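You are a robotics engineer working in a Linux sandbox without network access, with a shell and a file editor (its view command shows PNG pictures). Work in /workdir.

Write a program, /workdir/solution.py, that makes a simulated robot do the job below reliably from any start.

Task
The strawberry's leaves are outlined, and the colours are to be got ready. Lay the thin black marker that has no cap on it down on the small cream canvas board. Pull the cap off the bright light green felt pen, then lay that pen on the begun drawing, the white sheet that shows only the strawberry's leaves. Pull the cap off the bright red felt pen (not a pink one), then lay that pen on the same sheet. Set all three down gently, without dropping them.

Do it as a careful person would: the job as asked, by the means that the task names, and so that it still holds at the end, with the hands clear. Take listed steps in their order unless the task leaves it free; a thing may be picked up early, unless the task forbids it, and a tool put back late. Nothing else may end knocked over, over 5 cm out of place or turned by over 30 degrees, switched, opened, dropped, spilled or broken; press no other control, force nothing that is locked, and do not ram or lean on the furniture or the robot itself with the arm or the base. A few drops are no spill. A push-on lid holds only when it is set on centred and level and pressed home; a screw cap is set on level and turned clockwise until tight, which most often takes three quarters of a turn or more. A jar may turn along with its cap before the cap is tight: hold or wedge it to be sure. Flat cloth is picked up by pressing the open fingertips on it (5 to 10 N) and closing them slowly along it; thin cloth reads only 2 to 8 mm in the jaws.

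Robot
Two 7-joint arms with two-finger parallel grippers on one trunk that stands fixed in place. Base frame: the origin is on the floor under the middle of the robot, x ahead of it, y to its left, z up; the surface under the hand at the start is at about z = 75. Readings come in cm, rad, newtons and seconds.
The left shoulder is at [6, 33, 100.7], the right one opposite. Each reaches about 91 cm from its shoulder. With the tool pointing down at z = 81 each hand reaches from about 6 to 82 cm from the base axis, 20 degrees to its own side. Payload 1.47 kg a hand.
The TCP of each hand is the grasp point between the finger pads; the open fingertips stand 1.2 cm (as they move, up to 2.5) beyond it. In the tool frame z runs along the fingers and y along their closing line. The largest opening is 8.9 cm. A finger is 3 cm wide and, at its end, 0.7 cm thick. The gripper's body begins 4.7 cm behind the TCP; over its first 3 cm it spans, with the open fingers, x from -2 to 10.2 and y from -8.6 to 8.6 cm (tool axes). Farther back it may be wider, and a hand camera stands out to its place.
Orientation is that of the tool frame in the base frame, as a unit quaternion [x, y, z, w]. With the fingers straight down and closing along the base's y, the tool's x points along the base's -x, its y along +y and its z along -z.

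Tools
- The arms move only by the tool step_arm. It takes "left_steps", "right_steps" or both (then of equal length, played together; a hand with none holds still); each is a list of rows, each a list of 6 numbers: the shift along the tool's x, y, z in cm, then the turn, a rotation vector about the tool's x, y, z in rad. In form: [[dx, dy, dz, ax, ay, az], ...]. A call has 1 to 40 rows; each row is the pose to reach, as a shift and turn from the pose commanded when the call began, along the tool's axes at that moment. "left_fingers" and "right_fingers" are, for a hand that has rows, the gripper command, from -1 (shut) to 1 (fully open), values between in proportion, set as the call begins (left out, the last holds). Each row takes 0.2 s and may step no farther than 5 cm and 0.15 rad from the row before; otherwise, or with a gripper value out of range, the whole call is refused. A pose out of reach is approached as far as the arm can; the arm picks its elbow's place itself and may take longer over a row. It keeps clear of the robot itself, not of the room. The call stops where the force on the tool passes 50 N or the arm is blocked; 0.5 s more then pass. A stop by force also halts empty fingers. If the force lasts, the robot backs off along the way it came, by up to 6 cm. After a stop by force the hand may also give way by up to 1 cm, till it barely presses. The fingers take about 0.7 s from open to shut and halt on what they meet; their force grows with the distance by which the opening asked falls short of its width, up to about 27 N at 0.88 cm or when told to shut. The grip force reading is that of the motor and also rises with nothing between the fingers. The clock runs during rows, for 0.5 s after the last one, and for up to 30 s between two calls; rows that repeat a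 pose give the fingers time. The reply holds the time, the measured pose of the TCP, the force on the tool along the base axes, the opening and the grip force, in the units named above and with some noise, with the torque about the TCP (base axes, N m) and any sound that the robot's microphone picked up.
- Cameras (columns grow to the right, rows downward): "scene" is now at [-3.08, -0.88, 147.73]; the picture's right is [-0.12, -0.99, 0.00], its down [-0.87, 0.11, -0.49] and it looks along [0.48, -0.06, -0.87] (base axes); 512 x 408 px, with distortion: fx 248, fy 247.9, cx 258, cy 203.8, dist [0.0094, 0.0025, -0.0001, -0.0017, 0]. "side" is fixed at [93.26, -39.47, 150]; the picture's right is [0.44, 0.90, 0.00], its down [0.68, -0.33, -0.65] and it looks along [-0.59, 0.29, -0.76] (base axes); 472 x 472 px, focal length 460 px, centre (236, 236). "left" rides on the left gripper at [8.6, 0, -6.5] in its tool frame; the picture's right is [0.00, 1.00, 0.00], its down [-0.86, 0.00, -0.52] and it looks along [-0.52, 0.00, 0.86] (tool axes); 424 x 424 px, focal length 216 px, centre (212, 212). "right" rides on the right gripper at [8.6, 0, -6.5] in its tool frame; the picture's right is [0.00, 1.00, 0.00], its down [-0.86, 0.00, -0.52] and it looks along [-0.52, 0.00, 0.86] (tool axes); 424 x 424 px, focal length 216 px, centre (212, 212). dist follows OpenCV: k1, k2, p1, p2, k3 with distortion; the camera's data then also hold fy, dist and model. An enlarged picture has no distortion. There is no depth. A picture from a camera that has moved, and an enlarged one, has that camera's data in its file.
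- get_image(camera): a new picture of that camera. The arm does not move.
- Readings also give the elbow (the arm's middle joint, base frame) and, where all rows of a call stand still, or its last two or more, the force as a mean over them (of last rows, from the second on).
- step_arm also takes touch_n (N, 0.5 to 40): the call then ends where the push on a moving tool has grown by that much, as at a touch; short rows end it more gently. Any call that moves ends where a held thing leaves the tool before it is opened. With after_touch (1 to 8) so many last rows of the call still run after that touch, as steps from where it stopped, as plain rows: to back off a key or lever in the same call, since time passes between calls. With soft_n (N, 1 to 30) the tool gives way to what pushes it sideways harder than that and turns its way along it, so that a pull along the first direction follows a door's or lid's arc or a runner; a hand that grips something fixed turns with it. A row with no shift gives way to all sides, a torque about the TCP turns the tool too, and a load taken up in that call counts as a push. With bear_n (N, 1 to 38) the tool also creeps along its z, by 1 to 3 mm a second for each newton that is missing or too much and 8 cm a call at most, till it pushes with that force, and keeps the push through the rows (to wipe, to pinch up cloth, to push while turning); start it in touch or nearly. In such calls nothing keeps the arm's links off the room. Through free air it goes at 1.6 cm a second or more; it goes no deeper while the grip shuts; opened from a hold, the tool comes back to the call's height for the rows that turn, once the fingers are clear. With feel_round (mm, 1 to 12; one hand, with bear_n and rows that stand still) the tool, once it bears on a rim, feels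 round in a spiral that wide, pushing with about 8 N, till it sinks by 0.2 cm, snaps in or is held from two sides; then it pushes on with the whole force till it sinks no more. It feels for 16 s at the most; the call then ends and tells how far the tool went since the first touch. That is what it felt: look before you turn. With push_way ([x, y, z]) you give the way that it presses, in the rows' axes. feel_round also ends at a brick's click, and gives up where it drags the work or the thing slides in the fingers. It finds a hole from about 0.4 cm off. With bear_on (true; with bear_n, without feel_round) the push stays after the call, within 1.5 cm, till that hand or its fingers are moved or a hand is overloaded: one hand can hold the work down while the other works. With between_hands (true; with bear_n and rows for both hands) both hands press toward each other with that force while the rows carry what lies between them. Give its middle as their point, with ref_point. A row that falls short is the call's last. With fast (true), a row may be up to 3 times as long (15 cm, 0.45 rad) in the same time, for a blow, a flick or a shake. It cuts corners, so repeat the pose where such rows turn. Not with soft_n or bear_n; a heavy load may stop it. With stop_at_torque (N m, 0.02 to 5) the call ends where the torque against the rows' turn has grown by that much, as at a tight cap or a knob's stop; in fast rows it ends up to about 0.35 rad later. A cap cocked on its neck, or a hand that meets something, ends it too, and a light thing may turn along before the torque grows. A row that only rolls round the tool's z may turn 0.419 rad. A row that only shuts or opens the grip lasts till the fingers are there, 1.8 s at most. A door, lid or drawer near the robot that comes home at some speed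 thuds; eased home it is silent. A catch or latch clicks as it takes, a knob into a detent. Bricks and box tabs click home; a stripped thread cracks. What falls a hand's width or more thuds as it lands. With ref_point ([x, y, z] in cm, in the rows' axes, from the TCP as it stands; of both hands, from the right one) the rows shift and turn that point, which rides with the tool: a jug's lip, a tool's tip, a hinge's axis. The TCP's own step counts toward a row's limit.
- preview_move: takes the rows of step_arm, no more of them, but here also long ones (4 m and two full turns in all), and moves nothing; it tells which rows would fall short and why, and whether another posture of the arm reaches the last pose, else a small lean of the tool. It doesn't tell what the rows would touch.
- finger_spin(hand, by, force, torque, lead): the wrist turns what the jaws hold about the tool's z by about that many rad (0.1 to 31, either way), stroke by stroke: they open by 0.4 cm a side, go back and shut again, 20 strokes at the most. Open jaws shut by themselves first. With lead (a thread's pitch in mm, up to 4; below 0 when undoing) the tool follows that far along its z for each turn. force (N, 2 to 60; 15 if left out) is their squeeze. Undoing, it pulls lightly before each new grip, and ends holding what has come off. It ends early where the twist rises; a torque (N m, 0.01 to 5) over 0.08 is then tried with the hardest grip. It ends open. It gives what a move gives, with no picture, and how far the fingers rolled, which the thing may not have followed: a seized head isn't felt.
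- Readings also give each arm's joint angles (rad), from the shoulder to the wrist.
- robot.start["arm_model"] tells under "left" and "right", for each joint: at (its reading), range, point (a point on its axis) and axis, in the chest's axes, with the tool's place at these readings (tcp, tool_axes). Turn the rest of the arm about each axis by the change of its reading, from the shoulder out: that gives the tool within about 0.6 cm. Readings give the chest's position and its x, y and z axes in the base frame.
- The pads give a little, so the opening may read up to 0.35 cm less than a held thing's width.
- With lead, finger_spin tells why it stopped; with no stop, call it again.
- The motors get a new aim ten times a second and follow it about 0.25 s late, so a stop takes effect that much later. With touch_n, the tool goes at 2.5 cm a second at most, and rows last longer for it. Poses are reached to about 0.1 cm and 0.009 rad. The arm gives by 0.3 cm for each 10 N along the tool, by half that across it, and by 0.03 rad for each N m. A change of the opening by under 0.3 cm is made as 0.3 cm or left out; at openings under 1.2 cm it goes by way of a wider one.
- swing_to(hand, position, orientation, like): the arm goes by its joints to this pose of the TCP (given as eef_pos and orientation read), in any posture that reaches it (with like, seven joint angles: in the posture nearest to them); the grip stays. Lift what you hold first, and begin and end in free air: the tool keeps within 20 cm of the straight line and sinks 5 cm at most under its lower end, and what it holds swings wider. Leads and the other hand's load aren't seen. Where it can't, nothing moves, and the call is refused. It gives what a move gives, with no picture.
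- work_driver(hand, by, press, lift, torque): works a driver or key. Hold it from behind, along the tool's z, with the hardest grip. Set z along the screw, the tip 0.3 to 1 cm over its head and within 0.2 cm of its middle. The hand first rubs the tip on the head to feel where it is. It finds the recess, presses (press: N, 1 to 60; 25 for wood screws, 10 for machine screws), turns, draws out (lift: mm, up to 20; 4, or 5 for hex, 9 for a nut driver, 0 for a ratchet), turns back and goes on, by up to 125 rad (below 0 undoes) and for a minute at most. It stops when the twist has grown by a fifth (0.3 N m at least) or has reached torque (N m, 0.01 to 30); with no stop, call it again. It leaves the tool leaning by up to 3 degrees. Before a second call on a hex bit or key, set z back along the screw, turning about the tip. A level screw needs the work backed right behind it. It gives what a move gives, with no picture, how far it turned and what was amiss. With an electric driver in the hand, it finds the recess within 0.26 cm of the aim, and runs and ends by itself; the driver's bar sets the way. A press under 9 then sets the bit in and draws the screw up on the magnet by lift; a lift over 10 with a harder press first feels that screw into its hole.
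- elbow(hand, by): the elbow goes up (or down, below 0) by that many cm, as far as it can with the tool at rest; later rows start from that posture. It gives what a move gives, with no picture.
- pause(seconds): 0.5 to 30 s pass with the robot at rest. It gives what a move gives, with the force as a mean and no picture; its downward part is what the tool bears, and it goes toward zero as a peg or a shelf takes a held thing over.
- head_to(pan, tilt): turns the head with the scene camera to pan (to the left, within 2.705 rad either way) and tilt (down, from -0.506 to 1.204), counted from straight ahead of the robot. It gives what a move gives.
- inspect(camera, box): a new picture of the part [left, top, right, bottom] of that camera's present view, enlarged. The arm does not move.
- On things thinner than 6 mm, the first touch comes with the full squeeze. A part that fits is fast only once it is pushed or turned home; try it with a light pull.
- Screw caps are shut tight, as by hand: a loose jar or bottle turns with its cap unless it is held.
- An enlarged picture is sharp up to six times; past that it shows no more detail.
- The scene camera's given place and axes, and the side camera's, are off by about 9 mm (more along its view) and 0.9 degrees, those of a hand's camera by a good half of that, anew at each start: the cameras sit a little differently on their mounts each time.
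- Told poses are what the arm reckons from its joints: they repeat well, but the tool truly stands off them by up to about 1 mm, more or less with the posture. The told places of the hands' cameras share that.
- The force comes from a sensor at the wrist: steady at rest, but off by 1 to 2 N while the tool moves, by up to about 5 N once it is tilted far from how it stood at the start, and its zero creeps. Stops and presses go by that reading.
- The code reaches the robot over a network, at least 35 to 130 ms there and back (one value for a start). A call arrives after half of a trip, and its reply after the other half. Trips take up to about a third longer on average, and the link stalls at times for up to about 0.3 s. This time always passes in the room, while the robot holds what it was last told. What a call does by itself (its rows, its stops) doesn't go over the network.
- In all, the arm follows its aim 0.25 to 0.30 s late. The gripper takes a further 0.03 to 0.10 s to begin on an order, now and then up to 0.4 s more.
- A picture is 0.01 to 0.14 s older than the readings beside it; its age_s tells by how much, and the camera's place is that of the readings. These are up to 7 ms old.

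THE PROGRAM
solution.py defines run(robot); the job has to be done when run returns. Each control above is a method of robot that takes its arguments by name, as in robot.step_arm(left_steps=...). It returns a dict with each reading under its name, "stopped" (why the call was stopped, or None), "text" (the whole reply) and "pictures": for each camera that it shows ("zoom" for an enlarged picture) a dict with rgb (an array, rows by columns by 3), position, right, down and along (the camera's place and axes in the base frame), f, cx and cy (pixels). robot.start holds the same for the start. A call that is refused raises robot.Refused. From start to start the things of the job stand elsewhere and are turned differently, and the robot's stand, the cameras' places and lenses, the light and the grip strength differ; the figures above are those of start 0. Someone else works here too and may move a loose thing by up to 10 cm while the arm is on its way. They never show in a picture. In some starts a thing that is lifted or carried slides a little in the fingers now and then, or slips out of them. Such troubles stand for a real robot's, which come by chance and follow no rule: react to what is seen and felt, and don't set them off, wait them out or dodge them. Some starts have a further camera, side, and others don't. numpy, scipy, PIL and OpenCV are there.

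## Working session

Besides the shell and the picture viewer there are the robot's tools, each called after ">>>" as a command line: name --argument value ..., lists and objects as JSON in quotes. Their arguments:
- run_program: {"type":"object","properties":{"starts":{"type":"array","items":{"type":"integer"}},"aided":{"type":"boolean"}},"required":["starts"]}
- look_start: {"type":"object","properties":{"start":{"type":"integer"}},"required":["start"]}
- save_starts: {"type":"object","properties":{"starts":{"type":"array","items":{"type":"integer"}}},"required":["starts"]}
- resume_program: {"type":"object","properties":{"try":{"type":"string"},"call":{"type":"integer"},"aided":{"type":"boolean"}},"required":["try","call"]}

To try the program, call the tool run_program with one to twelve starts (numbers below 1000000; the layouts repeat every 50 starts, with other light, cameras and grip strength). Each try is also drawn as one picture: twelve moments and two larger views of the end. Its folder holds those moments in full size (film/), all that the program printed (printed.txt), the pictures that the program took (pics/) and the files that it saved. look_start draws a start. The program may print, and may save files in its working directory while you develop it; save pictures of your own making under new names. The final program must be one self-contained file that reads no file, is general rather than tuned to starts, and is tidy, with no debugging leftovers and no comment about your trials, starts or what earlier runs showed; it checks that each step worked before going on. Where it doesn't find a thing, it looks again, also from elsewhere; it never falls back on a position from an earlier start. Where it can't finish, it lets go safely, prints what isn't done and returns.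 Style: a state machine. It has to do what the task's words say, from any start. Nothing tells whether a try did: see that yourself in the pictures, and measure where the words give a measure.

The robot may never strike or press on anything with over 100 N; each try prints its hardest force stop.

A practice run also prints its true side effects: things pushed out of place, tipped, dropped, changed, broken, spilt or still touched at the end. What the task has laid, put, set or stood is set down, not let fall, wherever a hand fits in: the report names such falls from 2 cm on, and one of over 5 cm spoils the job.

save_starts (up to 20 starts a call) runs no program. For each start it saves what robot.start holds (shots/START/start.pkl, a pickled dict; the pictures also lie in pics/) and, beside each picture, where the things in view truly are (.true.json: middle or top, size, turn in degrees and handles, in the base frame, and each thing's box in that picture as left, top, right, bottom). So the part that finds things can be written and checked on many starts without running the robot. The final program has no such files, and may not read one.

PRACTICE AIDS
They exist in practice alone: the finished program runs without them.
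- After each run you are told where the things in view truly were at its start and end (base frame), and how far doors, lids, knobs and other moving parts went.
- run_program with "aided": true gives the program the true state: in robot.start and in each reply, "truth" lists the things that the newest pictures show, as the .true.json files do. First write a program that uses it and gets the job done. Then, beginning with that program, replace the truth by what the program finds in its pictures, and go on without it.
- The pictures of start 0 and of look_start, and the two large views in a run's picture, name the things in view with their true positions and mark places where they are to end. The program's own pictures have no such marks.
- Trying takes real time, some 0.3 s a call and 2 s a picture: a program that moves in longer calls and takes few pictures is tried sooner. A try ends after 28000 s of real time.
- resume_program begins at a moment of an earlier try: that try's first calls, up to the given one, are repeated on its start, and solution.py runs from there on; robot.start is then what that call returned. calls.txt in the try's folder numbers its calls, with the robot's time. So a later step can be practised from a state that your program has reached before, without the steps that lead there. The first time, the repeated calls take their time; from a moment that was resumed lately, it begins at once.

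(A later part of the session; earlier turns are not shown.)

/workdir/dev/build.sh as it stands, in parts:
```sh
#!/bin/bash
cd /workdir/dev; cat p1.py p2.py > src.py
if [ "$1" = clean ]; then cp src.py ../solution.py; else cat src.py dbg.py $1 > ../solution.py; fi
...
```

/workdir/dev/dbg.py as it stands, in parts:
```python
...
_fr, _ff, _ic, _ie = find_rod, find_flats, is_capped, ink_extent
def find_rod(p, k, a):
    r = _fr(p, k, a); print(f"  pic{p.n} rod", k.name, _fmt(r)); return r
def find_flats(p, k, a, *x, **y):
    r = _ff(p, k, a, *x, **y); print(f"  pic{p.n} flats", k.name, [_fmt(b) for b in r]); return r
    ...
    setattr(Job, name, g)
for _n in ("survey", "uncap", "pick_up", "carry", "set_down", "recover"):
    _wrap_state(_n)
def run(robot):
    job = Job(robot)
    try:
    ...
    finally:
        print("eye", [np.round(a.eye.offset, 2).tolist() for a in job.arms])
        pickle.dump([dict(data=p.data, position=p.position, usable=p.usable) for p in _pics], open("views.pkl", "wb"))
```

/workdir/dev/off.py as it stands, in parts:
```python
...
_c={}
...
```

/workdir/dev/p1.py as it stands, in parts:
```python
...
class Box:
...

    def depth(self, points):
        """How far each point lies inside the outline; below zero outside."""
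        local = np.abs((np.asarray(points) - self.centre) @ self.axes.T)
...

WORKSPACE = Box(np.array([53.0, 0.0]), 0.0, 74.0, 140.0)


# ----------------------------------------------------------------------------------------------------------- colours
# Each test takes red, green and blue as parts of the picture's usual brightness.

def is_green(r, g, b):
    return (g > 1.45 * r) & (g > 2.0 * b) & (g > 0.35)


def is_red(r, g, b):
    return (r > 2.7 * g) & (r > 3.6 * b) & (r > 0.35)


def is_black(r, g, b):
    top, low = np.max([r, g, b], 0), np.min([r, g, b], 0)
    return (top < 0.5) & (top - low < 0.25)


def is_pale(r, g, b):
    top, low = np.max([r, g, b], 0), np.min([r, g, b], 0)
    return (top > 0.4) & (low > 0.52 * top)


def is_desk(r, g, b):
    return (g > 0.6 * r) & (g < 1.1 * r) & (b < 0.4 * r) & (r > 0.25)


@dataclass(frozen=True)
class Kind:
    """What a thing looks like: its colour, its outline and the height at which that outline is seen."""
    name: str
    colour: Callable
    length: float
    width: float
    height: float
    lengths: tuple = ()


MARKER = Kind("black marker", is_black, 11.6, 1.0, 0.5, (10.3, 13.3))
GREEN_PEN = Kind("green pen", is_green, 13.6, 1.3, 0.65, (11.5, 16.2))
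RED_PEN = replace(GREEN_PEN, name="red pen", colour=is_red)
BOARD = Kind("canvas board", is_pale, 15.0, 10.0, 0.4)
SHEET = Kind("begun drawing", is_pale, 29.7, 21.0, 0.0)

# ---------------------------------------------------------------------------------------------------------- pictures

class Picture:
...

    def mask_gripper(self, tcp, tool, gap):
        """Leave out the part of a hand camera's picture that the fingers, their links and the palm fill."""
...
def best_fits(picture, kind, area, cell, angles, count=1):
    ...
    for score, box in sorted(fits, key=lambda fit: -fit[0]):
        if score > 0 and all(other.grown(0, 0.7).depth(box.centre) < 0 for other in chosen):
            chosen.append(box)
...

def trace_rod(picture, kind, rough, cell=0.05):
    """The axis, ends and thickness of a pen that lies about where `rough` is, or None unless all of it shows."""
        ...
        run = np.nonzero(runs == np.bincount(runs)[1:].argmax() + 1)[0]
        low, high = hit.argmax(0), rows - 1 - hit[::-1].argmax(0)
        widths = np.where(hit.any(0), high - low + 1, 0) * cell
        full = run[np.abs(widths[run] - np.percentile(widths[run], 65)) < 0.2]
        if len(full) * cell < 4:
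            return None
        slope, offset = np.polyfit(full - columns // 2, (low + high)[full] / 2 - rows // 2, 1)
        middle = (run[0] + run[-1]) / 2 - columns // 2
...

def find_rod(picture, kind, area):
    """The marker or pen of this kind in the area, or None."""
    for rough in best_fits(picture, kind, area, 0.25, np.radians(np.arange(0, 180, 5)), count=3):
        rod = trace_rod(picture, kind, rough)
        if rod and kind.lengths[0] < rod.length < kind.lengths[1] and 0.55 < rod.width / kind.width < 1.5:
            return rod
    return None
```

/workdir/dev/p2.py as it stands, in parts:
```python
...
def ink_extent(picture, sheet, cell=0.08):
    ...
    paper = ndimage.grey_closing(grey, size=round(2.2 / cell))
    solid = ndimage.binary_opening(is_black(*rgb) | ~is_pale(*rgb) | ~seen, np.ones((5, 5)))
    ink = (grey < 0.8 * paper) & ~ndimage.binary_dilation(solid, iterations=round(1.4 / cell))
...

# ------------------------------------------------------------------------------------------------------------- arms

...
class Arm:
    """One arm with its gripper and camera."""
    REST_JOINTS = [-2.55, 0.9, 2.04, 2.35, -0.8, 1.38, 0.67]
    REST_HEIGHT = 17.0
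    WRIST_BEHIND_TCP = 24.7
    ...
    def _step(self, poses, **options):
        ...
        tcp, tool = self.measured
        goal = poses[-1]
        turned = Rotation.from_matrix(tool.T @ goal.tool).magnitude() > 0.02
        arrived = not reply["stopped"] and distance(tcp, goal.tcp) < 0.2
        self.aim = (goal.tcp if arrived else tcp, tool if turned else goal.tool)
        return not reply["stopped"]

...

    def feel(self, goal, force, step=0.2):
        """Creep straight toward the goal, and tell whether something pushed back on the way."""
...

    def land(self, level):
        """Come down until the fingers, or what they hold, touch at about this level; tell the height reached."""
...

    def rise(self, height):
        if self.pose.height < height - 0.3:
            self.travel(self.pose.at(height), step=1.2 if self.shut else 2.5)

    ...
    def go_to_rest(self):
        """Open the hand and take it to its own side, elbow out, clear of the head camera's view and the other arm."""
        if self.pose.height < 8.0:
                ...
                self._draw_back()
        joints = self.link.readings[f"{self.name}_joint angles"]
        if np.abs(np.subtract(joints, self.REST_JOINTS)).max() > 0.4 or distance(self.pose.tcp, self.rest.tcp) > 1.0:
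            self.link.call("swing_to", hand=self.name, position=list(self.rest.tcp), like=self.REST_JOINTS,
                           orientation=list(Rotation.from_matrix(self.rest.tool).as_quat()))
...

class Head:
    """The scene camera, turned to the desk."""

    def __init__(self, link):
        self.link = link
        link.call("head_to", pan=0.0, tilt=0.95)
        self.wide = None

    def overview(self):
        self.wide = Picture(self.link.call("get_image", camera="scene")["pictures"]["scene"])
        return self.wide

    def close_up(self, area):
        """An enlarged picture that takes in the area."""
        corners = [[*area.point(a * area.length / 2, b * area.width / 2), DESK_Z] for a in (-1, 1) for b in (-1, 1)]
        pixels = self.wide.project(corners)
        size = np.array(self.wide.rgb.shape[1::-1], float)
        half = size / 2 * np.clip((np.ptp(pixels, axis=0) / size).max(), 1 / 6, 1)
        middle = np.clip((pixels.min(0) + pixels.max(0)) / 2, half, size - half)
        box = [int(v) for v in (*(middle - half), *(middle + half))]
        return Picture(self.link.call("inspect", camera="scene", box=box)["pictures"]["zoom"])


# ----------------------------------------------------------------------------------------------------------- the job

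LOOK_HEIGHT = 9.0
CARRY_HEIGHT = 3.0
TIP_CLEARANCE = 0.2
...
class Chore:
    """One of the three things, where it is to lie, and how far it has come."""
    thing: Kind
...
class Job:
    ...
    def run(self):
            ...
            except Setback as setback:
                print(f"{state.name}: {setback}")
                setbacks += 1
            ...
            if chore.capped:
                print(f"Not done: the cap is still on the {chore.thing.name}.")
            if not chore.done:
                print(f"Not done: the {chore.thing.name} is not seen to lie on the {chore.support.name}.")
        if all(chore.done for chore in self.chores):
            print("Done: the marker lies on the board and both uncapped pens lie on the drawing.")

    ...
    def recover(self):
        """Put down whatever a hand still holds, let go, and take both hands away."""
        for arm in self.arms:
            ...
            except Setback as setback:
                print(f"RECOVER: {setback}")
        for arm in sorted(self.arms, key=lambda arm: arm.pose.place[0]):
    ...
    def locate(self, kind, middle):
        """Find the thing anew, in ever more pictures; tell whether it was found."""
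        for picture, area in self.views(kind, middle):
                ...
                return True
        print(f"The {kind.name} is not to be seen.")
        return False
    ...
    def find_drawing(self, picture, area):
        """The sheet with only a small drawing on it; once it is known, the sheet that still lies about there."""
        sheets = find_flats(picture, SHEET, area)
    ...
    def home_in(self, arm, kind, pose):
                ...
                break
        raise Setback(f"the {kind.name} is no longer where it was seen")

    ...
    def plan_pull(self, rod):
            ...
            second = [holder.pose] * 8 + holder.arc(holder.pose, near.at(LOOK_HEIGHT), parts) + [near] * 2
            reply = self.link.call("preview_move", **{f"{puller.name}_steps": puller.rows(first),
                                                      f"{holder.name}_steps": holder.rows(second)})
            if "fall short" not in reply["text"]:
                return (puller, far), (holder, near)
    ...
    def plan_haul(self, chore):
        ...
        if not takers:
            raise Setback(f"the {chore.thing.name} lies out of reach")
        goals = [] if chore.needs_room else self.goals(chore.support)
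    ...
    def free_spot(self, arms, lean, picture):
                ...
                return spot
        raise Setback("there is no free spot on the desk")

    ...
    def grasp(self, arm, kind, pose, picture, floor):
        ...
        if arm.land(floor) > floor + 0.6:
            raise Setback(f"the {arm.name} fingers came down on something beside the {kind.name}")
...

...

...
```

View /workdir/dev/m.png

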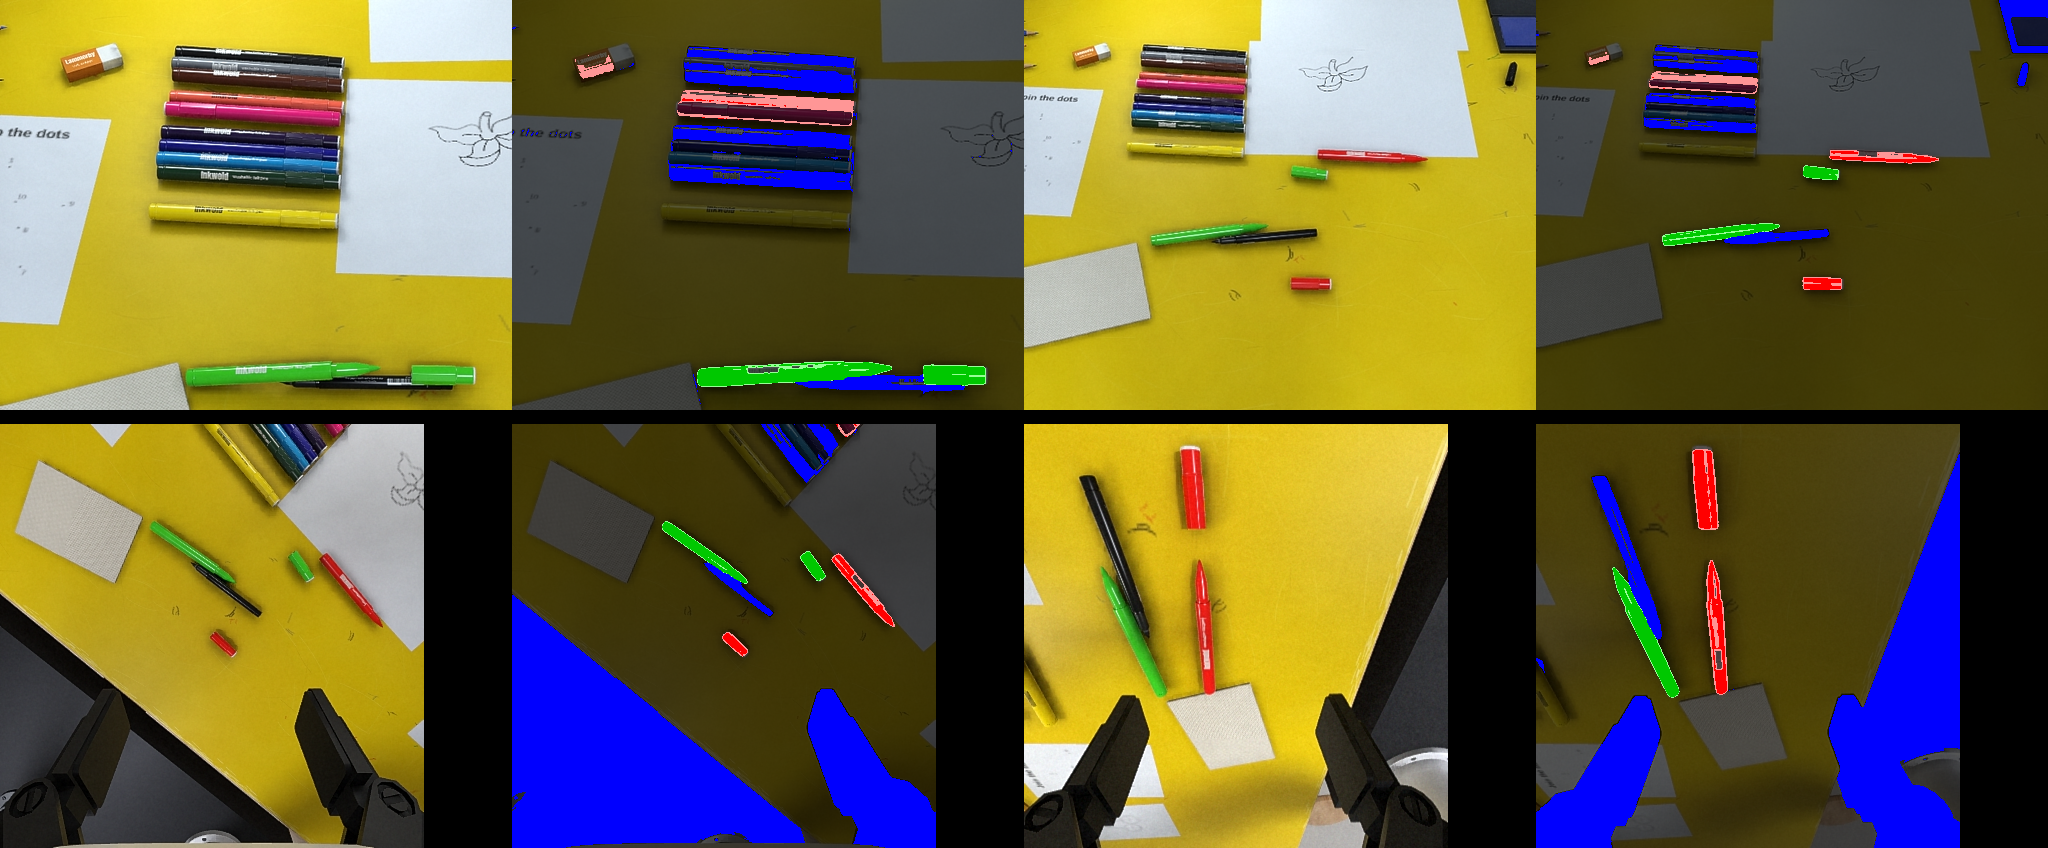

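```bash
cd /workdir/dev; cp p1.py p1_v1.py; cp p2.py p2_v1.py
python3 - <<'EOF'
s=open('p1.py').read()
a=s.index('# ----------------------------------------------------------------------------------------------------------- colours')
b=s.index('# ---------------------------------------------------------------------------------------------------------- pictures')
s=s[:a]+'''# ----------------------------------------------------------------------------------------------------------- colours
# Each test takes red, green and blue as parts of the picture's usual brightness.

def is_greenish(r, g, b):
    return (g > 1.15 * r) & (g - b > 0.22) & (g > 0.3)


def is_bright_green(r, g, b):
    return (g > 1.45 * r) & (g > 2.0 * b) & (g > 0.35)


def is_reddish(r, g, b):
    return (r - g > 0.25) & (g < 0.6 * r) & (b - g < 0.3 * (r - g))


def is_bright_red(r, g, b):
    return (r > 2.7 * g) & (r > 3.6 * b) & (r > 0.35)


def is_black(r, g, b):
    top, low = np.max([r, g, b], 0), np.min([r, g, b], 0)
    return (top < 0.5) & (top - low < 0.25)


def is_pale(r, g, b):
    top, low = np.max([r, g, b], 0), np.min([r, g, b], 0)
    return (top > 0.4) & (low > 0.52 * top)


def is_desk(r, g, b):
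    return (g > 0.6 * r) & (g < 1.1 * r) & (b < 0.52 * r) & (r > 0.25)


def is_ground(r, g, b):
    return is_desk(r, g, b) | is_pale(r, g, b)


@dataclass(frozen=True)
class Kind:
    """What a thing looks like: its colour, its outline and the height at which that outline is seen.

    A pen or marker also has the purer colour of its parts without gloss or print, the range of its seen length, and
    the part of each flank that must be free to tell it from a stripe in a row of other pens."""
    name: str
    colour: Callable
    length: float
    width: float
    height: float
    pure_colour: Callable = None
    lengths: tuple = ()
    free_flank: float = 0.0


MARKER = Kind("black marker", is_black, 11.6, 1.0, 0.5, is_black, (10.3, 13.3), 0.5)
GREEN_PEN = Kind("green pen", is_greenish, 13.8, 1.3, 0.65, is_bright_green, (11.8, 16.2))
RED_PEN = replace(GREEN_PEN, name="red pen", colour=is_reddish, pure_colour=is_bright_red)
BOARD = Kind("canvas board", is_pale, 15.0, 10.0, 0.4)
SHEET = Kind("begun drawing", is_pale, 29.7, 21.0, 0.05)


'''+s[b:]
s=s.replace('''

WORKSPACE = Box(np.array([53.0, 0.0]), 0.0, 74.0, 140.0)
''','')
s=s.replace('''    def depth(self, points):
        """How far each''','''    def flanks(self, gap, thickness):
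        """The two strips that run along the box at this distance from it."""
        return [Box(self.point(0, side * (self.width / 2 + gap + thickness / 2)), self.angle, self.length, thickness)
                for side in (-1, 1)]

    def rim(self, gap, thickness):
        crosswise = Box(self.centre, self.angle + pi / 2, self.width, self.length)
        return self.flanks(gap, thickness) + crosswise.flanks(gap, thickness)

    def depth(self, points):
        """How far each''')
s=s.replace('''    def mask_gripper(self''','''    def share(self, box, colour, height=0.0):
        """The part of the box's visible area that has the colour."""
        hit, seen = self.match(box.grid(0.15), height, colour)
        return hit.sum() / max(seen.sum(), 1)

    def is_clear(self, box, colour):
        """Whether nothing thicker than a drawn line shows in the box that is not of the colour."""
        hit, seen = self.match(box.grid(0.15), 0.0, colour)
        return not ndimage.binary_opening(seen & ~hit, np.ones((4, 4))).any()

    def mask_gripper(self''')
s=s.replace("if score > 0 and all(","if score > -0.3 and all(")
a=s.index('def find_flats'); b=s.index('def trace_rod')
s=s[:a]+'''def count_edges(picture, kind, box):
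    """On how many sides the box is seen to border on something of another tint."""
    rgb, seen = picture.sample(box.grown(-0.6, -0.6).grid(0.25), kind.height)
    filled = kind.colour(*rgb) & seen
    if seen.mean() < 0.3 or filled.sum() < 0.78 * seen.sum():
        return 0
    tint = np.median(rgb[2][filled] / rgb[0][filled])
    edges = 0
    for strip in box.rim(0.6, 1.0):
        rgb, seen = picture.sample(strip.grid(0.25), kind.height)
        same = kind.colour(*rgb) & (np.abs(rgb[2] - tint * rgb[0]) < 0.08 * rgb[2]) & seen
        edges += bool(seen.mean() > 0.3 and same.sum() < 0.35 * seen.sum())
    return edges


def find_flats(picture, kind, area, edges):
    """Boards or sheets of the kind's size that show at least so many edges, best first."""
    found = []
    for rough in best_fits(picture, kind, area, 0.5, np.radians(np.arange(0, 180, 4)), count=4):
        angles = rough.angle + np.radians(np.arange(-4, 4.1, 1))
        found += [box for box in best_fits(picture, kind, square(rough.centre, 2.0), 0.15, angles)
                  if count_edges(picture, kind, box) >= edges]
    return found


def find_board(picture, area, edges=4):
    return next(iter(find_flats(picture, BOARD, area, edges)), None)


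def column_spans(hit):
    """For each column, the middle row of what is hit in it and how many rows that spans."""
    low, high = hit.argmax(0), len(hit) - 1 - hit[::-1].argmax(0)
    return (low + high) / 2, np.where(hit.any(0), high - low + 1, 0)


'''+s[b:]
s=s.replace('''        low, high = hit.argmax(0), rows - 1 - hit[::-1].argmax(0)
        widths = np.where(hit.any(0), high - low + 1, 0) * cell
''','''        middles, spans = column_spans(hit)
        widths = spans * cell
''').replace("(low + high)[full] / 2 - rows // 2","middles[full] - rows // 2")
a=s.index('def find_rod')
s=s[:a]+'''def find_rod(picture, kind, area):
    """The marker or pen of this kind in the area, or None; of several, the purest in colour that lies most apart."""
    best, best_score = None, 0.0
    for rough in best_fits(picture, kind, area, 0.25, np.radians(np.arange(0, 180, 5)), count=4):
        rod = trace_rod(picture, kind, rough)
        if rod is None or not (kind.lengths[0] < rod.length < kind.lengths[1] and 0.65 < rod.width / kind.width < 1.5):
            continue
        purity = picture.share(rod, kind.pure_colour, kind.height)
        apart = min(picture.share(flank, is_ground, kind.height) for flank in rod.flanks(0.4, 0.6))
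        if purity > 0.25 and apart >= kind.free_flank and purity + apart > best_score:
            best, best_score = rod, purity + apart
    return best


def is_capped(picture, kind, rod, cell=0.05):
    """A capped pen is blunt at both ends; a bare one runs out in a thin nose."""
    ends = [Box(end, rod.angle, 1.8, 2.0) for end in rod.grown(-1.1, 0).ends()]
    widths = [column_spans(picture.match(end.grid(cell), kind.height, kind.colour)[0])[1].mean() for end in ends]
    return bool(min(widths) > 0.76 * max(widths))


def ink_extent(picture, sheet, cell=0.08):
    """The size of the line drawing on a sheet, leaving out things that lie on it; zero for a blank sheet."""
    rgb, seen = picture.sample(sheet.grown(-1.2, -1.2).grid(cell), 0.0)
    grey = rgb.mean(0)
    paper = ndimage.grey_closing(grey, size=round(2.2 / cell))
    solid = ndimage.binary_opening(~is_pale(*rgb) | ~seen, np.ones((5, 5)))
    ink = (grey < 0.8 * paper) & ~ndimage.binary_dilation(solid, iterations=round(1.4 / cell))
    if ink.sum() * cell ** 2 < 0.5:
        return 0.0
    return float(np.ptp(np.percentile(np.argwhere(ink), [3, 97], axis=0), axis=0).max() * cell)
'''
s=s.replace("solid = ndimage.binary_opening(~is_pale(*rgb) | ~seen","solid = ndimage.binary_opening(is_black(*rgb) | ~is_pale(*rgb) | ~seen")
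open('p1.py','w').write(s)

s=open('p2.py').read()
a=s.index('# ------------------------------------------------------------------------------------------------------------- arms')
b=s.index('class Head:')
s='\n\n'+s[a:b]
s=s.replace('''    REST_JOINTS = [-2.55, 0.9, 2.04, 2.35, -0.8, 1.38, 0.67]
''','''    # The right elbow is kept out to the side, so that the left hand has room to work under that forearm.
    REST_JOINTS = {"right": [-2.55, 0.9, 2.04, 2.35, -0.8, 1.38, 0.67], "left": [-0.7, -0.3, 0.0, 2.4, 0.0, 1.0, 0.1]}
''')
s=s.replace('''        arrived = not reply["stopped"] and distance(tcp, goal.tcp) < 0.2
        self.aim = (goal.tcp if arrived else tcp, tool if turned else goal.tool)
''','''        self.aim = (tcp, tool if turned else goal.tool)
''').replace('''        goal = poses[-1]
        turned = Rotation.from_matrix(tool.T @ goal.tool).magnitude() > 0.02
        self.aim = (tcp, tool if turned else goal.tool)
''','''        off_aim = Rotation.from_matrix(tool.T @ poses[-1].tool).magnitude() > 0.02
        self.aim = (tcp, tool if off_aim else poses[-1].tool)
''')
a=s.index('    def land(self'); b=s.index('    def rise(self')
s=s[:a]+'''    def lower(self, goal):
        """Come down to the goal, slowly at the last, and tell whether something was touched before."""
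        if self.pose.height > goal.height + 2.1:
            self.travel(goal.at(goal.height + 1.8), step=2.0)
        return self.feel(goal, force=3.0, step=0.15)

'''+s[b:]
s=s.replace('def feel(self, goal, force, step=0.2):','def feel(self, goal, force, step):')
s=s.replace('''"""Open the hand and take it to its own side, elbow out, clear of the head camera's view and the other arm."""''','''"""Open the hand and take it to its own side, clear of the head camera's view and of the other arm."""''')
s=s.replace('''        joints = self.link.readings[f"{self.name}_joint angles"]
        if np.abs(np.subtract(joints, self.REST_JOINTS)).max() > 0.4 or distance(self.pose.tcp, self.rest.tcp) > 1.0:
            self.link.call("swing_to", hand=self.name, position=list(self.rest.tcp), like=self.REST_JOINTS,''','''        joints, wanted = self.link.readings[f"{self.name}_joint angles"], self.REST_JOINTS[self.name]
        if np.abs(np.subtract(joints, wanted)).max() > 0.4 or distance(self.pose.tcp, self.rest.tcp) > 1.0:
            self.link.call("swing_to", hand=self.name, position=list(self.rest.tcp), like=wanted,''')
s+='''class Head:
    """The scene camera, turned to the desk, with its stated place corrected by what the hand cameras find."""
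    GREATEST_ERROR = 5.5

    def __init__(self, link):
        self.link = link
        link.call("head_to", pan=0.0, tilt=0.95)
        self.wide = Picture(link.call("get_image", camera="scene")["pictures"]["scene"])
        self.offset = np.zeros(2)

    def correct(self, miss):
        if np.linalg.norm(self.offset + miss) < self.GREATEST_ERROR:
            self.offset = self.offset + miss

    def close_up(self, area):
        """An enlarged picture that takes in the area."""
        corners = [[*area.point(a * area.length / 2, b * area.width / 2) - self.offset, DESK_Z]
                   for a in (-1, 1) for b in (-1, 1)]
        pixels = self.wide.project(corners)
        size = np.array(self.wide.rgb.shape[1::-1], float)
        half = size / 2 * np.clip((np.ptp(pixels, axis=0) / size).max(), 1 / 6, 1)
        middle = np.clip((pixels.min(0) + pixels.max(0)) / 2, half, size - half)
        box = [int(v) for v in (*(middle - half), *(middle + half))]
        picture = Picture(self.link.call("inspect", camera="scene", box=box)["pictures"]["zoom"])
        picture.position[:2] += self.offset
        return picture
'''
open('p2.py','w').write(s)
EOF
cat > p3.py <<'EOF'


# ---------------------------------------------------------------------------------------------------------- the job

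LOOK_HEIGHT = 9.0
CARRY_HEIGHT = 3.0
# Paper creeps away from under whatever presses on it, so fingers and held things stop just short of the surface.
TIP_CLEARANCE = 0.22
RELEASE_CLEARANCE = 0.18
END_GRIP = 1.5
END_LEAN = radians(12)
PULL_LENGTH = 5.5
PULL_FORCE = 32.0
MAX_ROUNDS = 12
MIDDLE = Box(np.array([53.0, -5.0]), 0.0, 60.0, 58.0)


class State(Enum):
    SURVEY = auto()
    PLAN = auto()
    APPROACH = auto()
    UNCAP = auto()
    PICK_UP = auto()
    CARRY = auto()
    SET_DOWN = auto()
    RECOVER = auto()
    FINISHED = auto()


@dataclass
class Chore:
    """One of the three things, where it is to lie, and how far it has come."""
    thing: Kind
    support: Kind
    capped: bool
    done: bool = False
    rounds: int = 0


@dataclass
class Plan:
    """What an arm is to do with the thing: pull its cap if there is no goal, else carry it to the goal, which is on
    the support or, without one, on the bare desk."""
    arm: Arm
    lean: float = 0.0
    goal: Box = None
    support: Kind = None
    grip_height: float = 0.0


class Job:
    """The state machine. Every step leads back to SURVEY, which looks at the desk and picks the first chore undone."""

    def __init__(self, robot):
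        self.link = Link(robot)
        self.right, self.left = self.arms = Arm(self.link, "right"), Arm(self.link, "left")
        self.head = Head(self.link)
        self.chores = [Chore(MARKER, BOARD, capped=False), Chore(GREEN_PEN, SHEET, capped=True),
                       Chore(RED_PEN, SHEET, capped=True)]
        self.places = {}
        self.pictures = {}
        self.middle = None
        self.chore = None
        self.plan = None

    def run(self):
        steps = {State.SURVEY: self.survey, State.PLAN: self.make_plan, State.APPROACH: self.approach,
                 State.UNCAP: self.uncap, State.PICK_UP: self.pick_up, State.CARRY: self.carry,
                 State.SET_DOWN: self.set_down, State.RECOVER: self.recover}
        state, setbacks = State.SURVEY, 0
        while state is not State.FINISHED:
            try:
                state = steps[state]()
            except Setback as setback:
                print(f"{state.name}: {setback}")
                setbacks += 1
                state = State.RECOVER if setbacks < len(self.chores) * MAX_ROUNDS else State.FINISHED
        self.recover()
        for chore in self.chores:
            if chore.capped:
                print(f"Not done: the cap is still on the {chore.thing.name}.")
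            if not chore.done:
                print(f"Not done: the {chore.thing.name} is not seen to lie on the {chore.support.name}.")
        if all(chore.done for chore in self.chores):
            print("Done: the marker lies on the board and both uncapped pens lie on the drawing.")

    # States

    def survey(self):
        """Look at the desk with both hands out of the way, and pick the first chore that is not done."""
        for arm in sorted(self.arms, key=lambda arm: arm.pose.place[0]):
            arm.go_to_rest()
        self.middle = self.head.close_up(MIDDLE)
        for chore in self.chores:
            found = self.locate(chore.support) and self.locate(chore.thing)
            chore.done = found and not chore.capped and self.lies_on_support(chore)
            if not chore.done and chore.rounds < MAX_ROUNDS:
                chore.rounds += 1 if found else MAX_ROUNDS // 3
                self.chore = chore
                return State.PLAN if found else State.SURVEY
        return State.FINISHED

    def make_plan(self):
        chore = self.chore
        self.plan = Plan(self.right) if chore.capped and self.can_pull(chore.thing) else self.plan_carry(chore)
        return State.APPROACH

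    def approach(self):
        """Hover over the thing, and go on only if the hand camera finds it as the plan supposes."""
        chore, plan, kind = self.chore, self.plan, self.chore.thing
        planned = self.places[kind]
        rod = self.home_in(plan.arm, kind, plan.arm.over(planned, LOOK_HEIGHT, plan.lean))
        self.head.correct(rod.centre - planned.centre)
        capped = kind is not MARKER and is_capped(self.pictures[kind], kind, rod)
        moved = distance(rod.centre, planned.centre) > 1.8 or abs(wrap(rod.angle - planned.angle, pi)) > 0.2
        if moved or capped != chore.capped:
            chore.capped = capped
            return State.SURVEY
        return State.UNCAP if plan.goal is None else State.PICK_UP

    def uncap(self):
        """The left hand holds the near end of the pen while the right hand draws the far end straight away."""
        kind = self.chore.thing
        rod = self.places[kind]
        far, near = end_poses(rod)
        self.grasp(self.right, kind, far, self.pictures[kind])
        self.left.travel(self.holder_waypoint())
        self.left.travel(near.at(LOOK_HEIGHT))
        picture = self.left.look()
        free_part = trace_rod(picture, kind, rod)
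        along, across = rod.axes @ (free_part.ends()[0] - rod.ends()[0]) if free_part else (np.inf, np.inf)
        if abs(along) > 2.0 or abs(across) > 0.9:
            raise Setback(f"the free end of the {kind.name} is not where it should be")
        self.grasp(self.left, kind, near.moved(along / 2 * heading(rod.angle)), picture)
        stuck = self.right.feel(self.right.pose.moved(PULL_LENGTH * heading(rod.angle)), PULL_FORCE, step=0.25)
        if stuck or not all(arm.holds(kind) for arm in self.arms):
            raise Setback(f"the cap of the {kind.name} did not come off")
        self.chore.capped = False
        self.release(self.left)
        self.release(self.right)
        return State.SURVEY

    def pick_up(self):
        plan, kind = self.plan, self.chore.thing
        rod = self.places[kind]
        self.grasp(plan.arm, kind, Pose(rod.centre, 0.0, rod.angle, plan.lean), self.pictures[kind])
        plan.grip_height = plan.arm.pose.height - self.floor_level(rod)
        self.travel_holding(plan.arm.pose.at(CARRY_HEIGHT), step=1.0)
        return State.CARRY

    def carry(self):
        """Bring the thing over its goal, following the goal if that has moved; failing that, over the bare desk."""
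        plan, arm = self.plan, self.plan.arm
        for _ in range(5):
            if plan.goal is None or not arm.reaches(arm.over(plan.goal, CARRY_HEIGHT, plan.lean)):
                plan.goal, plan.support = self.free_spot(plan.lean), None
            self.travel_holding(arm.over(plan.goal, CARRY_HEIGHT, plan.lean))
            seen = self.goal_under_hand(arm.look())
            if seen is None:
                self.travel_holding(arm.polar(34.0, arm.side * 0.2, CARRY_HEIGHT, lean=plan.lean))
                plan.goal = self.goal_from_head()
                continue
            near, plan.goal = distance(seen.centre, plan.goal.centre) < 2.5, seen
            if near:
                return State.SET_DOWN
        raise Setback(f"no place was found for the {self.chore.thing.name}")

    def set_down(self):
        plan, arm, kind = self.plan, self.plan.arm, self.chore.thing
        yaw = arm.pose.yaw + wrap(plan.goal.angle - arm.pose.yaw, pi)
        level = plan.grip_height + (plan.support.height if plan.support else 0.0)
        arm.lower(Pose(plan.goal.centre, level + RELEASE_CLEARANCE, yaw, plan.lean))
        self.check_hold(arm, kind)
        self.release(arm)
        self.places[kind] = replace(self.places[kind], centre=plan.goal.centre)
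        return State.SURVEY

    def recover(self):
        """Put down whatever a hand still holds, let go, and take both hands away."""
        for action in (self.let_go, Arm.go_to_rest):
            for arm in sorted(self.arms, key=lambda arm: arm.pose.place[0]):
                try:
                    action(arm)
                except Setback as setback:
                    print(f"RECOVER: {setback}")
        return State.SURVEY

    # Finding

    def locate(self, kind):
        """Find the thing anew, in ever more pictures; tell whether it was found."""
        if self.pictures.get(kind) is self.middle:
            return True
        for picture, area in self.views(kind):
            if self.search(kind, picture, area):
                return True
        print(f"The {kind.name} is not to be seen.")
        return False

    def search(self, kind, picture, area):
        if kind is SHEET:
            box = self.find_drawing(picture, area)
        else:
            box = find_board(picture, area) if kind is BOARD else find_rod(picture, kind, area)
        if box is not None:
            self.places[kind], self.pictures[kind] = box, picture
        return box is not None

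    def views(self, kind):
        """Pictures to search, each with its area: where the thing last was, all over the desk, then with each hand."""
        if kind in self.places:
            area = square(self.places[kind].centre, 26.0)
            yield self.middle, area
            yield self.head.close_up(area.grown(kind.length / 3, kind.length / 3)), area
        yield self.middle, MIDDLE
        for side in (1, -1):
            area = Box(np.array([50.0, 34.0 * side]), 0.0, 62.0, 60.0)
            yield self.head.close_up(area), area
        for arm in self.arms:
            for radius, bearing in ((44, -0.75), (58, -0.3), (42, 0.0), (48, 0.5)):
                arm.travel(arm.polar(radius, arm.side * bearing, 20.0, lean=radians(-20)))
                picture, area = arm.look(), square(arm.pose.place, 44.0)
                arm.go_to_rest()
                yield picture, area

    def find_drawing(self, picture, area):
        """The sheet with only a small drawing on it; once it is known, the sheet that still lies about there."""
        sheets = find_flats(picture, SHEET, area, edges=3)
        for sheet in sheets:
            if SHEET in self.places and distance(sheet.centre, self.places[SHEET].centre) < 11.5:
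                return sheet
        for sheet in sheets:
            if 2.0 < ink_extent(self.head.close_up(sheet.grown(2, 2)), sheet) < 11.0:
                return sheet
        return None

    def lies_on_support(self, chore):
        """Whether the thing lies wholly on its support; after many tries, a slight overhang will do."""
        margin = 0.2 if chore.rounds < MAX_ROUNDS * 2 // 3 else -1.5
        return bool(self.places[chore.support].depth(self.places[chore.thing].ends()).min() > margin)

    def home_in(self, arm, kind, pose):
        """Hover at the pose, or higher if need be, and give the thing as the hand camera shows it."""
        for height in (pose.height, 2 * pose.height):
            arm.travel(pose.at(height))
            if self.search(kind, arm.look(), square(pose.place, 26.0)):
                rod = self.places[kind]
                self.places[kind] = replace(rod, angle=pose.yaw + wrap(rod.angle - pose.yaw, pi))
                return self.places[kind]
        raise Setback(f"the {kind.name} is no longer where it was seen")

    def floor_level(self, rod):
        """The height of what the thing lies on."""
        return max((kind.height for kind in (BOARD, SHEET)
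                    if kind in self.places and self.places[kind].depth(rod.centre) > 0), default=0.0)

    def goal_under_hand(self, picture):
        """The goal as the carrying hand's camera shows it, or None if the place under the hand isn't the right one."""
        goal, support = self.plan.goal, self.plan.support
        if support is BOARD:
            return find_board(picture, square(goal.centre, 22.0), edges=3)
        colour = is_pale if support else is_desk
        return goal if all(picture.is_clear(flank, colour) for flank in goal.flanks(0.9, 1.2)) else None

    def goal_from_head(self):
        """A new goal on the planned support, or None."""
        support = self.plan.support
        self.middle = self.head.close_up(MIDDLE)
        if support is None:
            return None
        area = square(self.places[support].centre, 26.0)
        if not self.search(support, self.head.close_up(area.grown(12, 12)), area):
            return None
        return next(self.goals(support, self.plan.arm, self.plan.lean), None)

    # Planning

    def holder_waypoint(self):
        """From here the left hand, turned toward the robot, comes to the pen's near end past the right hand."""
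        return self.left.polar(35.0, radians(-35), LOOK_HEIGHT + 3, twist=radians(-135))

    def can_pull(self, kind):
        """Whether both hands fit on the pen where it lies, and its far end has a clear way."""
        rod = replace(self.places[kind], angle=self.right.over(self.places[kind], 0.0).yaw)
        far, near = end_poses(rod)
        pulled = far.moved(PULL_LENGTH * heading(rod.angle))
        way = Box(rod.point(rod.length / 2 + 1.0 + PULL_LENGTH / 2), rod.angle, PULL_LENGTH - 0.5, 3.4)
        if not (self.right.reaches(far) and self.right.reaches(pulled) and self.left.reaches(near)
                and self.floor_level(rod) < BOARD.height and self.pictures[kind].is_clear(way, is_desk)):
            return False
        parts = np.linspace(0, 1, 8)[1:]
        waypoint = self.holder_waypoint()
        first = self.right.arc(self.right.pose, far.at(LOOK_HEIGHT), parts) + [far]
        second = (self.left.arc(self.left.pose, waypoint, parts) + self.left.arc(waypoint, near.at(LOOK_HEIGHT), parts)
                  + [near])
        reply = self.link.call("preview_move", right_steps=self.right.rows(first + [far] * len(second) + [pulled]),
                               left_steps=self.left.rows([self.left.pose] * len(first) + second + [near]))
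        return "fall short" not in reply["text"]

    def plan_carry(self, chore):
        """One arm takes a bare thing to its support if it can; else to a free spot from which the work can go on.

        Leaning the wrist toward the shoulder gives more reach but a poorer grip."""
        rod = self.places[chore.thing]
        arms = sorted(self.arms, key=lambda arm: distance(arm.shoulder, rod.centre))
        takers = [(arm, lean) for lean in np.radians([0, -6, -12, -18, -24]) for arm in arms
                  if arm.reaches(arm.over(rod, LOOK_HEIGHT, lean))]
        if not takers:
            raise Setback(f"the {chore.thing.name} lies out of reach")
        for arm, lean in takers:
            if not chore.capped and lean >= min(takers[0][1], radians(-7)):
                for goal in self.goals(chore.support, arm, lean):
                    return Plan(arm, lean, goal, chore.support)
        arm, lean = takers[0]
        return Plan(arm, lean, self.free_spot(lean))

    def goals(self, support, arm, lean):
        """Where the arm can lay a thing on the support, best first: along its middle, clear of what lies there."""
        box = self.places[support]
        slots = [box]
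        if support is SHEET:
            away = np.sign(box.axes[1] @ box.centre)
            slots = [Box(box.point(along, away * across), box.angle, 14.0, 1.3)
                     for along in (0, -3.5, 3.5) for across in (0, -5, 5, -2.5, 2.5, -7)]
            slots = [slot for slot in slots if self.pictures[SHEET].is_clear(slot.grown(0.5, 2.5), is_pale)]
        return (slot for slot in slots if arm.reaches(arm.over(slot, CARRY_HEIGHT, lean)))

    def free_spot(self, lean):
        """A place on the bare desk within reach of both arms, with room for pulling a cap."""
        spots = [Box(np.array([x, y]), angle, 15.0, 1.3) for x in np.arange(33.0, 48.0)
                 for y in np.arange(-30.0, 20.0, 2.0) for angle in np.radians([0, -25, 25])]
        for spot in sorted(spots, key=lambda spot: distance(spot.centre, (38, -10)) + 30 * abs(spot.angle)):
            room = replace(spot, centre=spot.point(PULL_LENGTH / 2)).grown(PULL_LENGTH / 2 + 1.5, 3.2)
            if (all(arm.reaches(arm.over(spot, LOOK_HEIGHT, tilt)) for arm in self.arms for tilt in (0.0, lean))
                    and self.middle.is_clear(room, is_desk)):
                return spot
        raise Setback("there is no free spot on the desk")

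    # Handling

    def grasp(self, arm, kind, pose, picture):
        """Straddle the thing as widely as its neighbours allow, and shut the fingers just above the surface."""
        floor = self.floor_level(self.places[kind])
        gaps = (kind.width + 2.3, kind.width + 1.5, kind.width + 0.8)
        arm.fingers(next((gap for gap in gaps if all(
            picture.share(finger, is_ground) > 0.85
            for finger in Box(pose.place, pose.yaw, FINGER_WIDTH + 0.4, gap - 0.3).flanks(0, FINGER_THICKNESS + 0.3))),
            gaps[-1]))
        if arm.lower(pose.at(floor + TIP_CLEARANCE)):
            if arm.pose.height > floor + 0.55:
                raise Setback(f"the {arm.name} fingers came down on something beside the {kind.name}")
            arm.travel(arm.pose.at(arm.pose.height + TIP_CLEARANCE))
        arm.fingers(0)
        self.check_hold(arm, kind)

    def travel_holding(self, goal, step=2.5):
        try:
            self.plan.arm.travel(goal, step)
        finally:
            self.check_hold(self.plan.arm, self.chore.thing)

    def check_hold(self, arm, kind):
        if not arm.holds(kind):
            self.places[kind] = replace(self.places[kind], centre=arm.pose.place)
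            raise Setback(f"the {kind.name} is not in the {arm.name} hand")

    def let_go(self, arm):
        if arm.shut:
            lowest = TIP_CLEARANCE + RELEASE_CLEARANCE
            if arm.gap > 0.4 and arm.pose.height > lowest + BOARD.height:
                arm.lower(arm.pose.at(lowest))
                self.places[self.chore.thing] = replace(self.places[self.chore.thing], centre=arm.pose.place)
            self.release(arm)

    @staticmethod
    def release(arm):
        arm.fingers(arm.gap + 1.3)
        arm.rise(LOOK_HEIGHT)


def end_poses(rod):
    """Back-to-back grips on the two ends of a pen, the wrists leaning apart; first the end that the rod points to."""
    reach = rod.length / 2 - END_GRIP
    return (Pose(rod.point(reach), TIP_CLEARANCE, rod.angle, END_LEAN),
            Pose(rod.point(-reach), TIP_CLEARANCE, rod.angle + pi, END_LEAN))


def run(robot):
    Job(robot).run()
EOF
sed -i 's/cat p1.py p2.py/cat p1.py p2.py p3.py/' build.sh
sed -i 's/self.travel(self.pose.at(height), step=1.2 if self.shut else 2.5)/self.travel(self.pose.at(height), step=2.5)/' p2.py
sed -i 's/for _n in ("survey", "uncap"/for _n in ("survey", "make_plan", "approach", "uncap"/; s/    job = Job(robot)/    globals()["MAX_ROUNDS"] = 8\n    job = Job(robot)/; s/print("eye", /print("head", np.round(job.head.offset, 2), "eye", /' dbg.py
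./build.sh
cat > t2.py <<'EOF'
from off import *
import time
V=views('005')
for n,v in enumerate(V):
    p=pic('005',n)
    hand=v['data']['rgb'].shape[0]==424
    if 'dist' in v['data'] or n<3: continue
    if n>20 and n<56 and n%4: continue
    area=square(p.position[:2],40) if hand else MIDDLE
    out=[]
    for k in (MARKER,GREEN_PEN,RED_PEN):
        r=find_rod(p,k,area)
        if r: out.append(k.name[0]+fmt(r)+(' cap' if k is not MARKER and is_capped(p,k,r) else ''))
    b=find_board(p,area,3 if hand else 4)
    print(n,'H' if hand else 'Z',out,'B',fmt(b)[:20] if b else '',[fmt(x)[:20] for x in find_flats(p,SHEET,area,3)] if not hand else '')
EOF
time python3 t2.py
```

```text
3 Z ['b(62.18,-19.17) a52.2 L11.54 w1.20', 'g(33.51,-13.01) a-0.7 L14.36 w1.45 cap', 'r(33.38,-22.90) a-0.6 L14.31 w1.40 cap'] B  ['(59.04,-13.87) a88.0', '(82.36,-16.29) a-89.']
4 H ['b(65.36,-17.83) a52.4 L11.80 w1.00'] B  
5 H [] B  
7 Z ['b(39.69,-1.29) a89.7 L11.67 w1.10', 'g(33.51,-13.00) a-0.7 L14.36 w1.45 cap', 'r(33.38,-22.89) a-0.6 L14.31 w1.40 cap'] B  ['(59.04,-13.87) a88.0', '(82.35,-16.14) a-89.']
8 H ['b(41.92,-0.03) a-89.5 L11.65 w0.95'] B  
9 H [] B  
11 Z ['b(41.73,-1.27) a89.7 L11.62 w1.10', 'g(33.51,-13.02) a-0.8 L14.36 w1.45 cap', 'r(33.41,-22.90) a-0.6 L14.26 w1.40 cap'] B  ['(59.04,-13.87) a88.0', '(82.36,-16.29) a-89.']
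12 H ['b(43.99,0.06) a-89.6 L11.65 w0.95'] B  
13 H [] B  
15 Z ['b(35.97,-1.29) a89.8 L11.67 w1.05', 'g(33.51,-13.00) a-0.7 L14.36 w1.45 cap', 'r(33.38,-22.90) a-0.6 L14.31 w1.40 cap'] B  ['(59.04,-13.87) a88.0', '(82.35,-16.14) a-89.']
16 H ['b(38.07,-0.06) a-89.6 L11.70 w0.95'] B  
17 H [] B  
19 Z ['b(39.83,-1.22) a89.5 L11.67 w1.05', 'g(33.51,-13.01) a-0.8 L14.36 w1.45 cap', 'r(33.41,-22.90) a-0.6 L14.26 w1.40 cap'] B  ['(59.04,-13.87) a88.0', '(82.35,-16.14) a-89.']
20 H ['b(42.08,0.08) a-89.8 L11.65 w0.95'] B  
24 H ['b(46.07,2.66) a90.0 L11.17 w0.95'] B  
28 H ['b(39.99,0.30) a-89.6 L11.66 w0.95'] B  
32 H ['b(44.07,-0.09) a-89.2 L11.69 w0.95'] B  
36 H ['b(38.05,0.07) a-89.9 L11.64 w0.95'] B  
40 Z [] B  ['(59.20,-13.72) a88.0', '(82.51,-16.29) a-89.']
44 Z ['b(39.75,-1.24) a89.5 L11.62 w1.05', 'r(33.41,-22.90) a-0.6 L14.36 w1.40 cap'] B  ['(59.04,-13.87) a88.0', '(82.36,-16.29) a-89.']
48 H [] B  
56 Z ['b(39.76,-1.22) a89.4 L11.67 w1.05', 'r(33.41,-22.90) a-0.6 L14.36 w1.40 cap'] B  ['(59.04,-13.87) a88.0', '(82.36,-16.29) a-89.']
58 Z ['g(40.52,-1.29) a89.6 L14.92 w1.65 cap', 'r(33.41,-22.91) a-0.6 L14.31 w1.40 cap'] B  ['(59.04,-13.87) a88.0', '(82.36,-16.29) a-89.']
59 Z ['g(40.55,-1.27) a89.5 L14.87 w1.60 cap'] B  []
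60 H ['g(42.04,-0.51) a89.7 L15.51 w1.50 cap'] B  
61 H ['g(42.08,-0.05) a89.7 L12.81 w1.55 cap'] B  
62 H ['g(42.09,5.59) a89.3 L14.66 w1.45 cap'] B  
64 Z ['g(40.53,4.76) a-86.6 L13.63 w1.65', 'r(33.38,-22.89) a-0.6 L14.31 w1.40 cap'] B  ['(59.04,-13.87) a88.0', '(82.35,-16.14) a-89.']
65 Z ['g(40.55,4.73) a-86.6 L13.63 w1.55'] B  []
66 H ['g(42.16,5.43) a-89.9 L14.82 w1.45'] B  
67 H [] B  
69 Z ['g(40.50,4.73) a-86.1 L13.63 w1.65', 'r(33.38,-22.90) a-0.6 L14.31 w1.40 cap'] B  ['(59.04,-13.87) a88.0', '(82.36,-16.29) a-89.']
70 Z ['g(40.53,4.68) a-86.0 L13.63 w1.65'] B  []
71 H ['g(42.16,5.41) a-89.4 L14.77 w1.45'] B  
72 H [] B  
74 Z ['g(40.83,4.66) a-86.1 L13.58 w1.65', 'r(33.41,-22.90) a-0.6 L14.31 w1.40 cap'] B  ['(59.04,-13.87) a88.0', '(82.36,-16.29) a-89.']
75 H ['g(42.80,6.19) a-86.5 L13.12 w1.35'] B  
77 Z ['g(40.83,4.66) a-86.1 L13.58 w1.65', 'r(33.38,-22.89) a-0.6 L14.31 w1.40 cap'] B  ['(59.04,-13.87) a88.0', '(82.36,-16.29) a-89.']
78 H ['g(43.02,5.95) a-86.4 L13.67 w1.40'] B (37.67,16.67) a-74.0 
80 Z ['b(39.76,-1.32) a89.9 L11.87 w1.15', 'g(40.95,4.63) a-85.1 L13.58 w1.65', 'r(33.41,-22.90) a-0.6 L14.31 w1.40 cap'] B  ['(59.04,-13.87) a88.0', '(82.36,-16.29) a-89.']
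81 H ['b(42.13,-0.20) a89.8 L11.50 w1.30', 'g(43.21,5.97) a-84.8 L13.67 w1.45'] B (37.79,16.86) a-73.0 
83 Z ['b(40.74,-1.60) a-87.2 L11.97 w1.10', 'g(41.46,4.68) a-83.8 L13.58 w1.65', 'r(33.38,-22.89) a-0.6 L14.31 w1.40 cap'] B  ['(59.04,-13.87) a88.0', '(82.36,-16.29) a-89.']
84 H ['b(43.04,-0.46) a-87.0 L11.59 w0.95', 'g(43.72,6.03) a-83.9 L13.62 w1.45'] B (37.74,16.86) a-73.0 
86 Z ['b(41.43,-1.59) a-85.7 L11.97 w1.10', 'g(41.95,4.76) a-82.4 L13.53 w1.70', 'r(33.38,-22.89) a-0.6 L14.31 w1.40 cap'] B  ['(59.04,-13.87) a88.0', '(82.35,-16.14) a-89.']
87 H ['b(43.76,-0.44) a-85.4 L11.60 w1.00', 'g(44.25,6.10) a-82.5 L13.62 w1.45'] B (37.85,16.92) a-73.0 
89 Z ['b(41.83,-1.55) a-84.8 L11.97 w1.10', 'g(42.30,4.81) a-81.1 L13.53 w1.70', 'r(33.38,-22.89) a-0.6 L14.31 w1.40 cap'] B  ['(59.04,-13.87) a88.0', '(82.36,-16.29) a-89.']
90 H ['r(35.63,-22.00) a0.2 L14.52 w1.35 cap'] B  
91 H [] B  
93 Z ['b(41.83,-1.57) a-84.8 L11.97 w1.10', 'g(42.30,4.81) a-81.1 L13.53 w1.65', 'r(36.02,-1.34) a89.2 L14.52 w1.55 cap'] B  ['(59.04,-13.87) a88.0', '(82.36,-16.29) a-89.']
94 H ['r(38.02,-0.12) a89.5 L14.55 w1.45 cap'] B  
95 H ['g(44.48,6.18) a-80.8 L13.62 w1.60', 'r(38.04,-1.22) a89.9 L12.03 w1.45 cap'] B  
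96 H ['g(44.29,6.45) a-81.0 L12.98 w1.40', 'r(38.00,6.14) a88.8 L13.10 w1.45'] B  
98 Z ['b(41.82,-1.55) a-84.9 L11.97 w1.10', 'g(42.29,4.81) a-81.1 L13.53 w1.65', 'r(36.00,4.55) a88.6 L13.53 w1.50'] B  ['(59.04,-13.87) a88.0', '(82.36,-16.29) a-89.']
99 H ['b(44.18,-0.27) a-84.7 L12.04 w1.10', 'g(44.64,6.12) a-81.0 L13.68 w1.60', 'r(38.17,5.77) a88.7 L13.48 w1.45'] B  
100 H [] B  
102 Z ['b(41.83,-1.57) a-84.8 L11.97 w1.10', 'g(42.30,4.78) a-81.1 L13.53 w1.70', 'r(53.26,-14.95) a86.4 L13.29 w1.60'] B  ['(64.50,-13.90) a89.0']
103 Z ['r(53.30,-15.01) a86.5 L13.44 w1.60'] B  ['(64.55,-13.91) a89.0']
104 Z [] B (34.66,18.92) a-75.0 []
105 Z ['r(53.24,-14.95) a86.4 L13.29 w1.60'] B  []
106 H ['b(44.09,-0.46) a-84.1 L11.76 w0.90', 'g(44.45,6.05) a-80.8 L13.56 w1.45', 'r(55.93,-13.48) a87.2 L13.33 w1.50'] B (36.64,20.19) a-75.0 
107 H ['r(56.05,-13.85) a87.6 L13.46 w1.45'] B  
108 H ['r(55.81,-14.03) a87.2 L13.50 w1.35'] B  
109 H [] B  
110 H ['b(44.26,-0.19) a-84.2 L11.61 w0.85', 'g(44.64,6.42) a-81.1 L13.65 w1.50'] B (36.86,19.91) a-75.0 
111 H [] B (63.58,29.78) a87.0  
112 H [] B (63.18,29.95) a87.0  
113 H [] B (52.88,48.44) a-86.0 
115 Z ['b(41.83,-1.57) a-84.8 L11.97 w1.10', 'g(42.30,4.78) a-81.1 L13.53 w1.70', 'r(53.26,-14.95) a86.3 L13.34 w1.60'] B  ['(64.50,-13.90) a89.0']
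116 Z ['r(53.31,-15.01) a86.5 L13.44 w1.55'] B  ['(64.55,-13.91) a89.0']
117 Z [] B (34.66,18.92) a-75.0 []
118 Z ['r(53.25,-14.93) a86.4 L13.24 w1.60'] B  []
119 H ['b(44.08,-0.54) a-84.0 L11.71 w0.90', 'g(44.43,6.00) a-80.7 L13.56 w1.45', 'r(55.93,-13.51) a87.3 L13.27 w1.50'] B (36.56,20.21) a-75.0 
real	0m47.864s
user	0m50.407s
sys	0m2.372s
```

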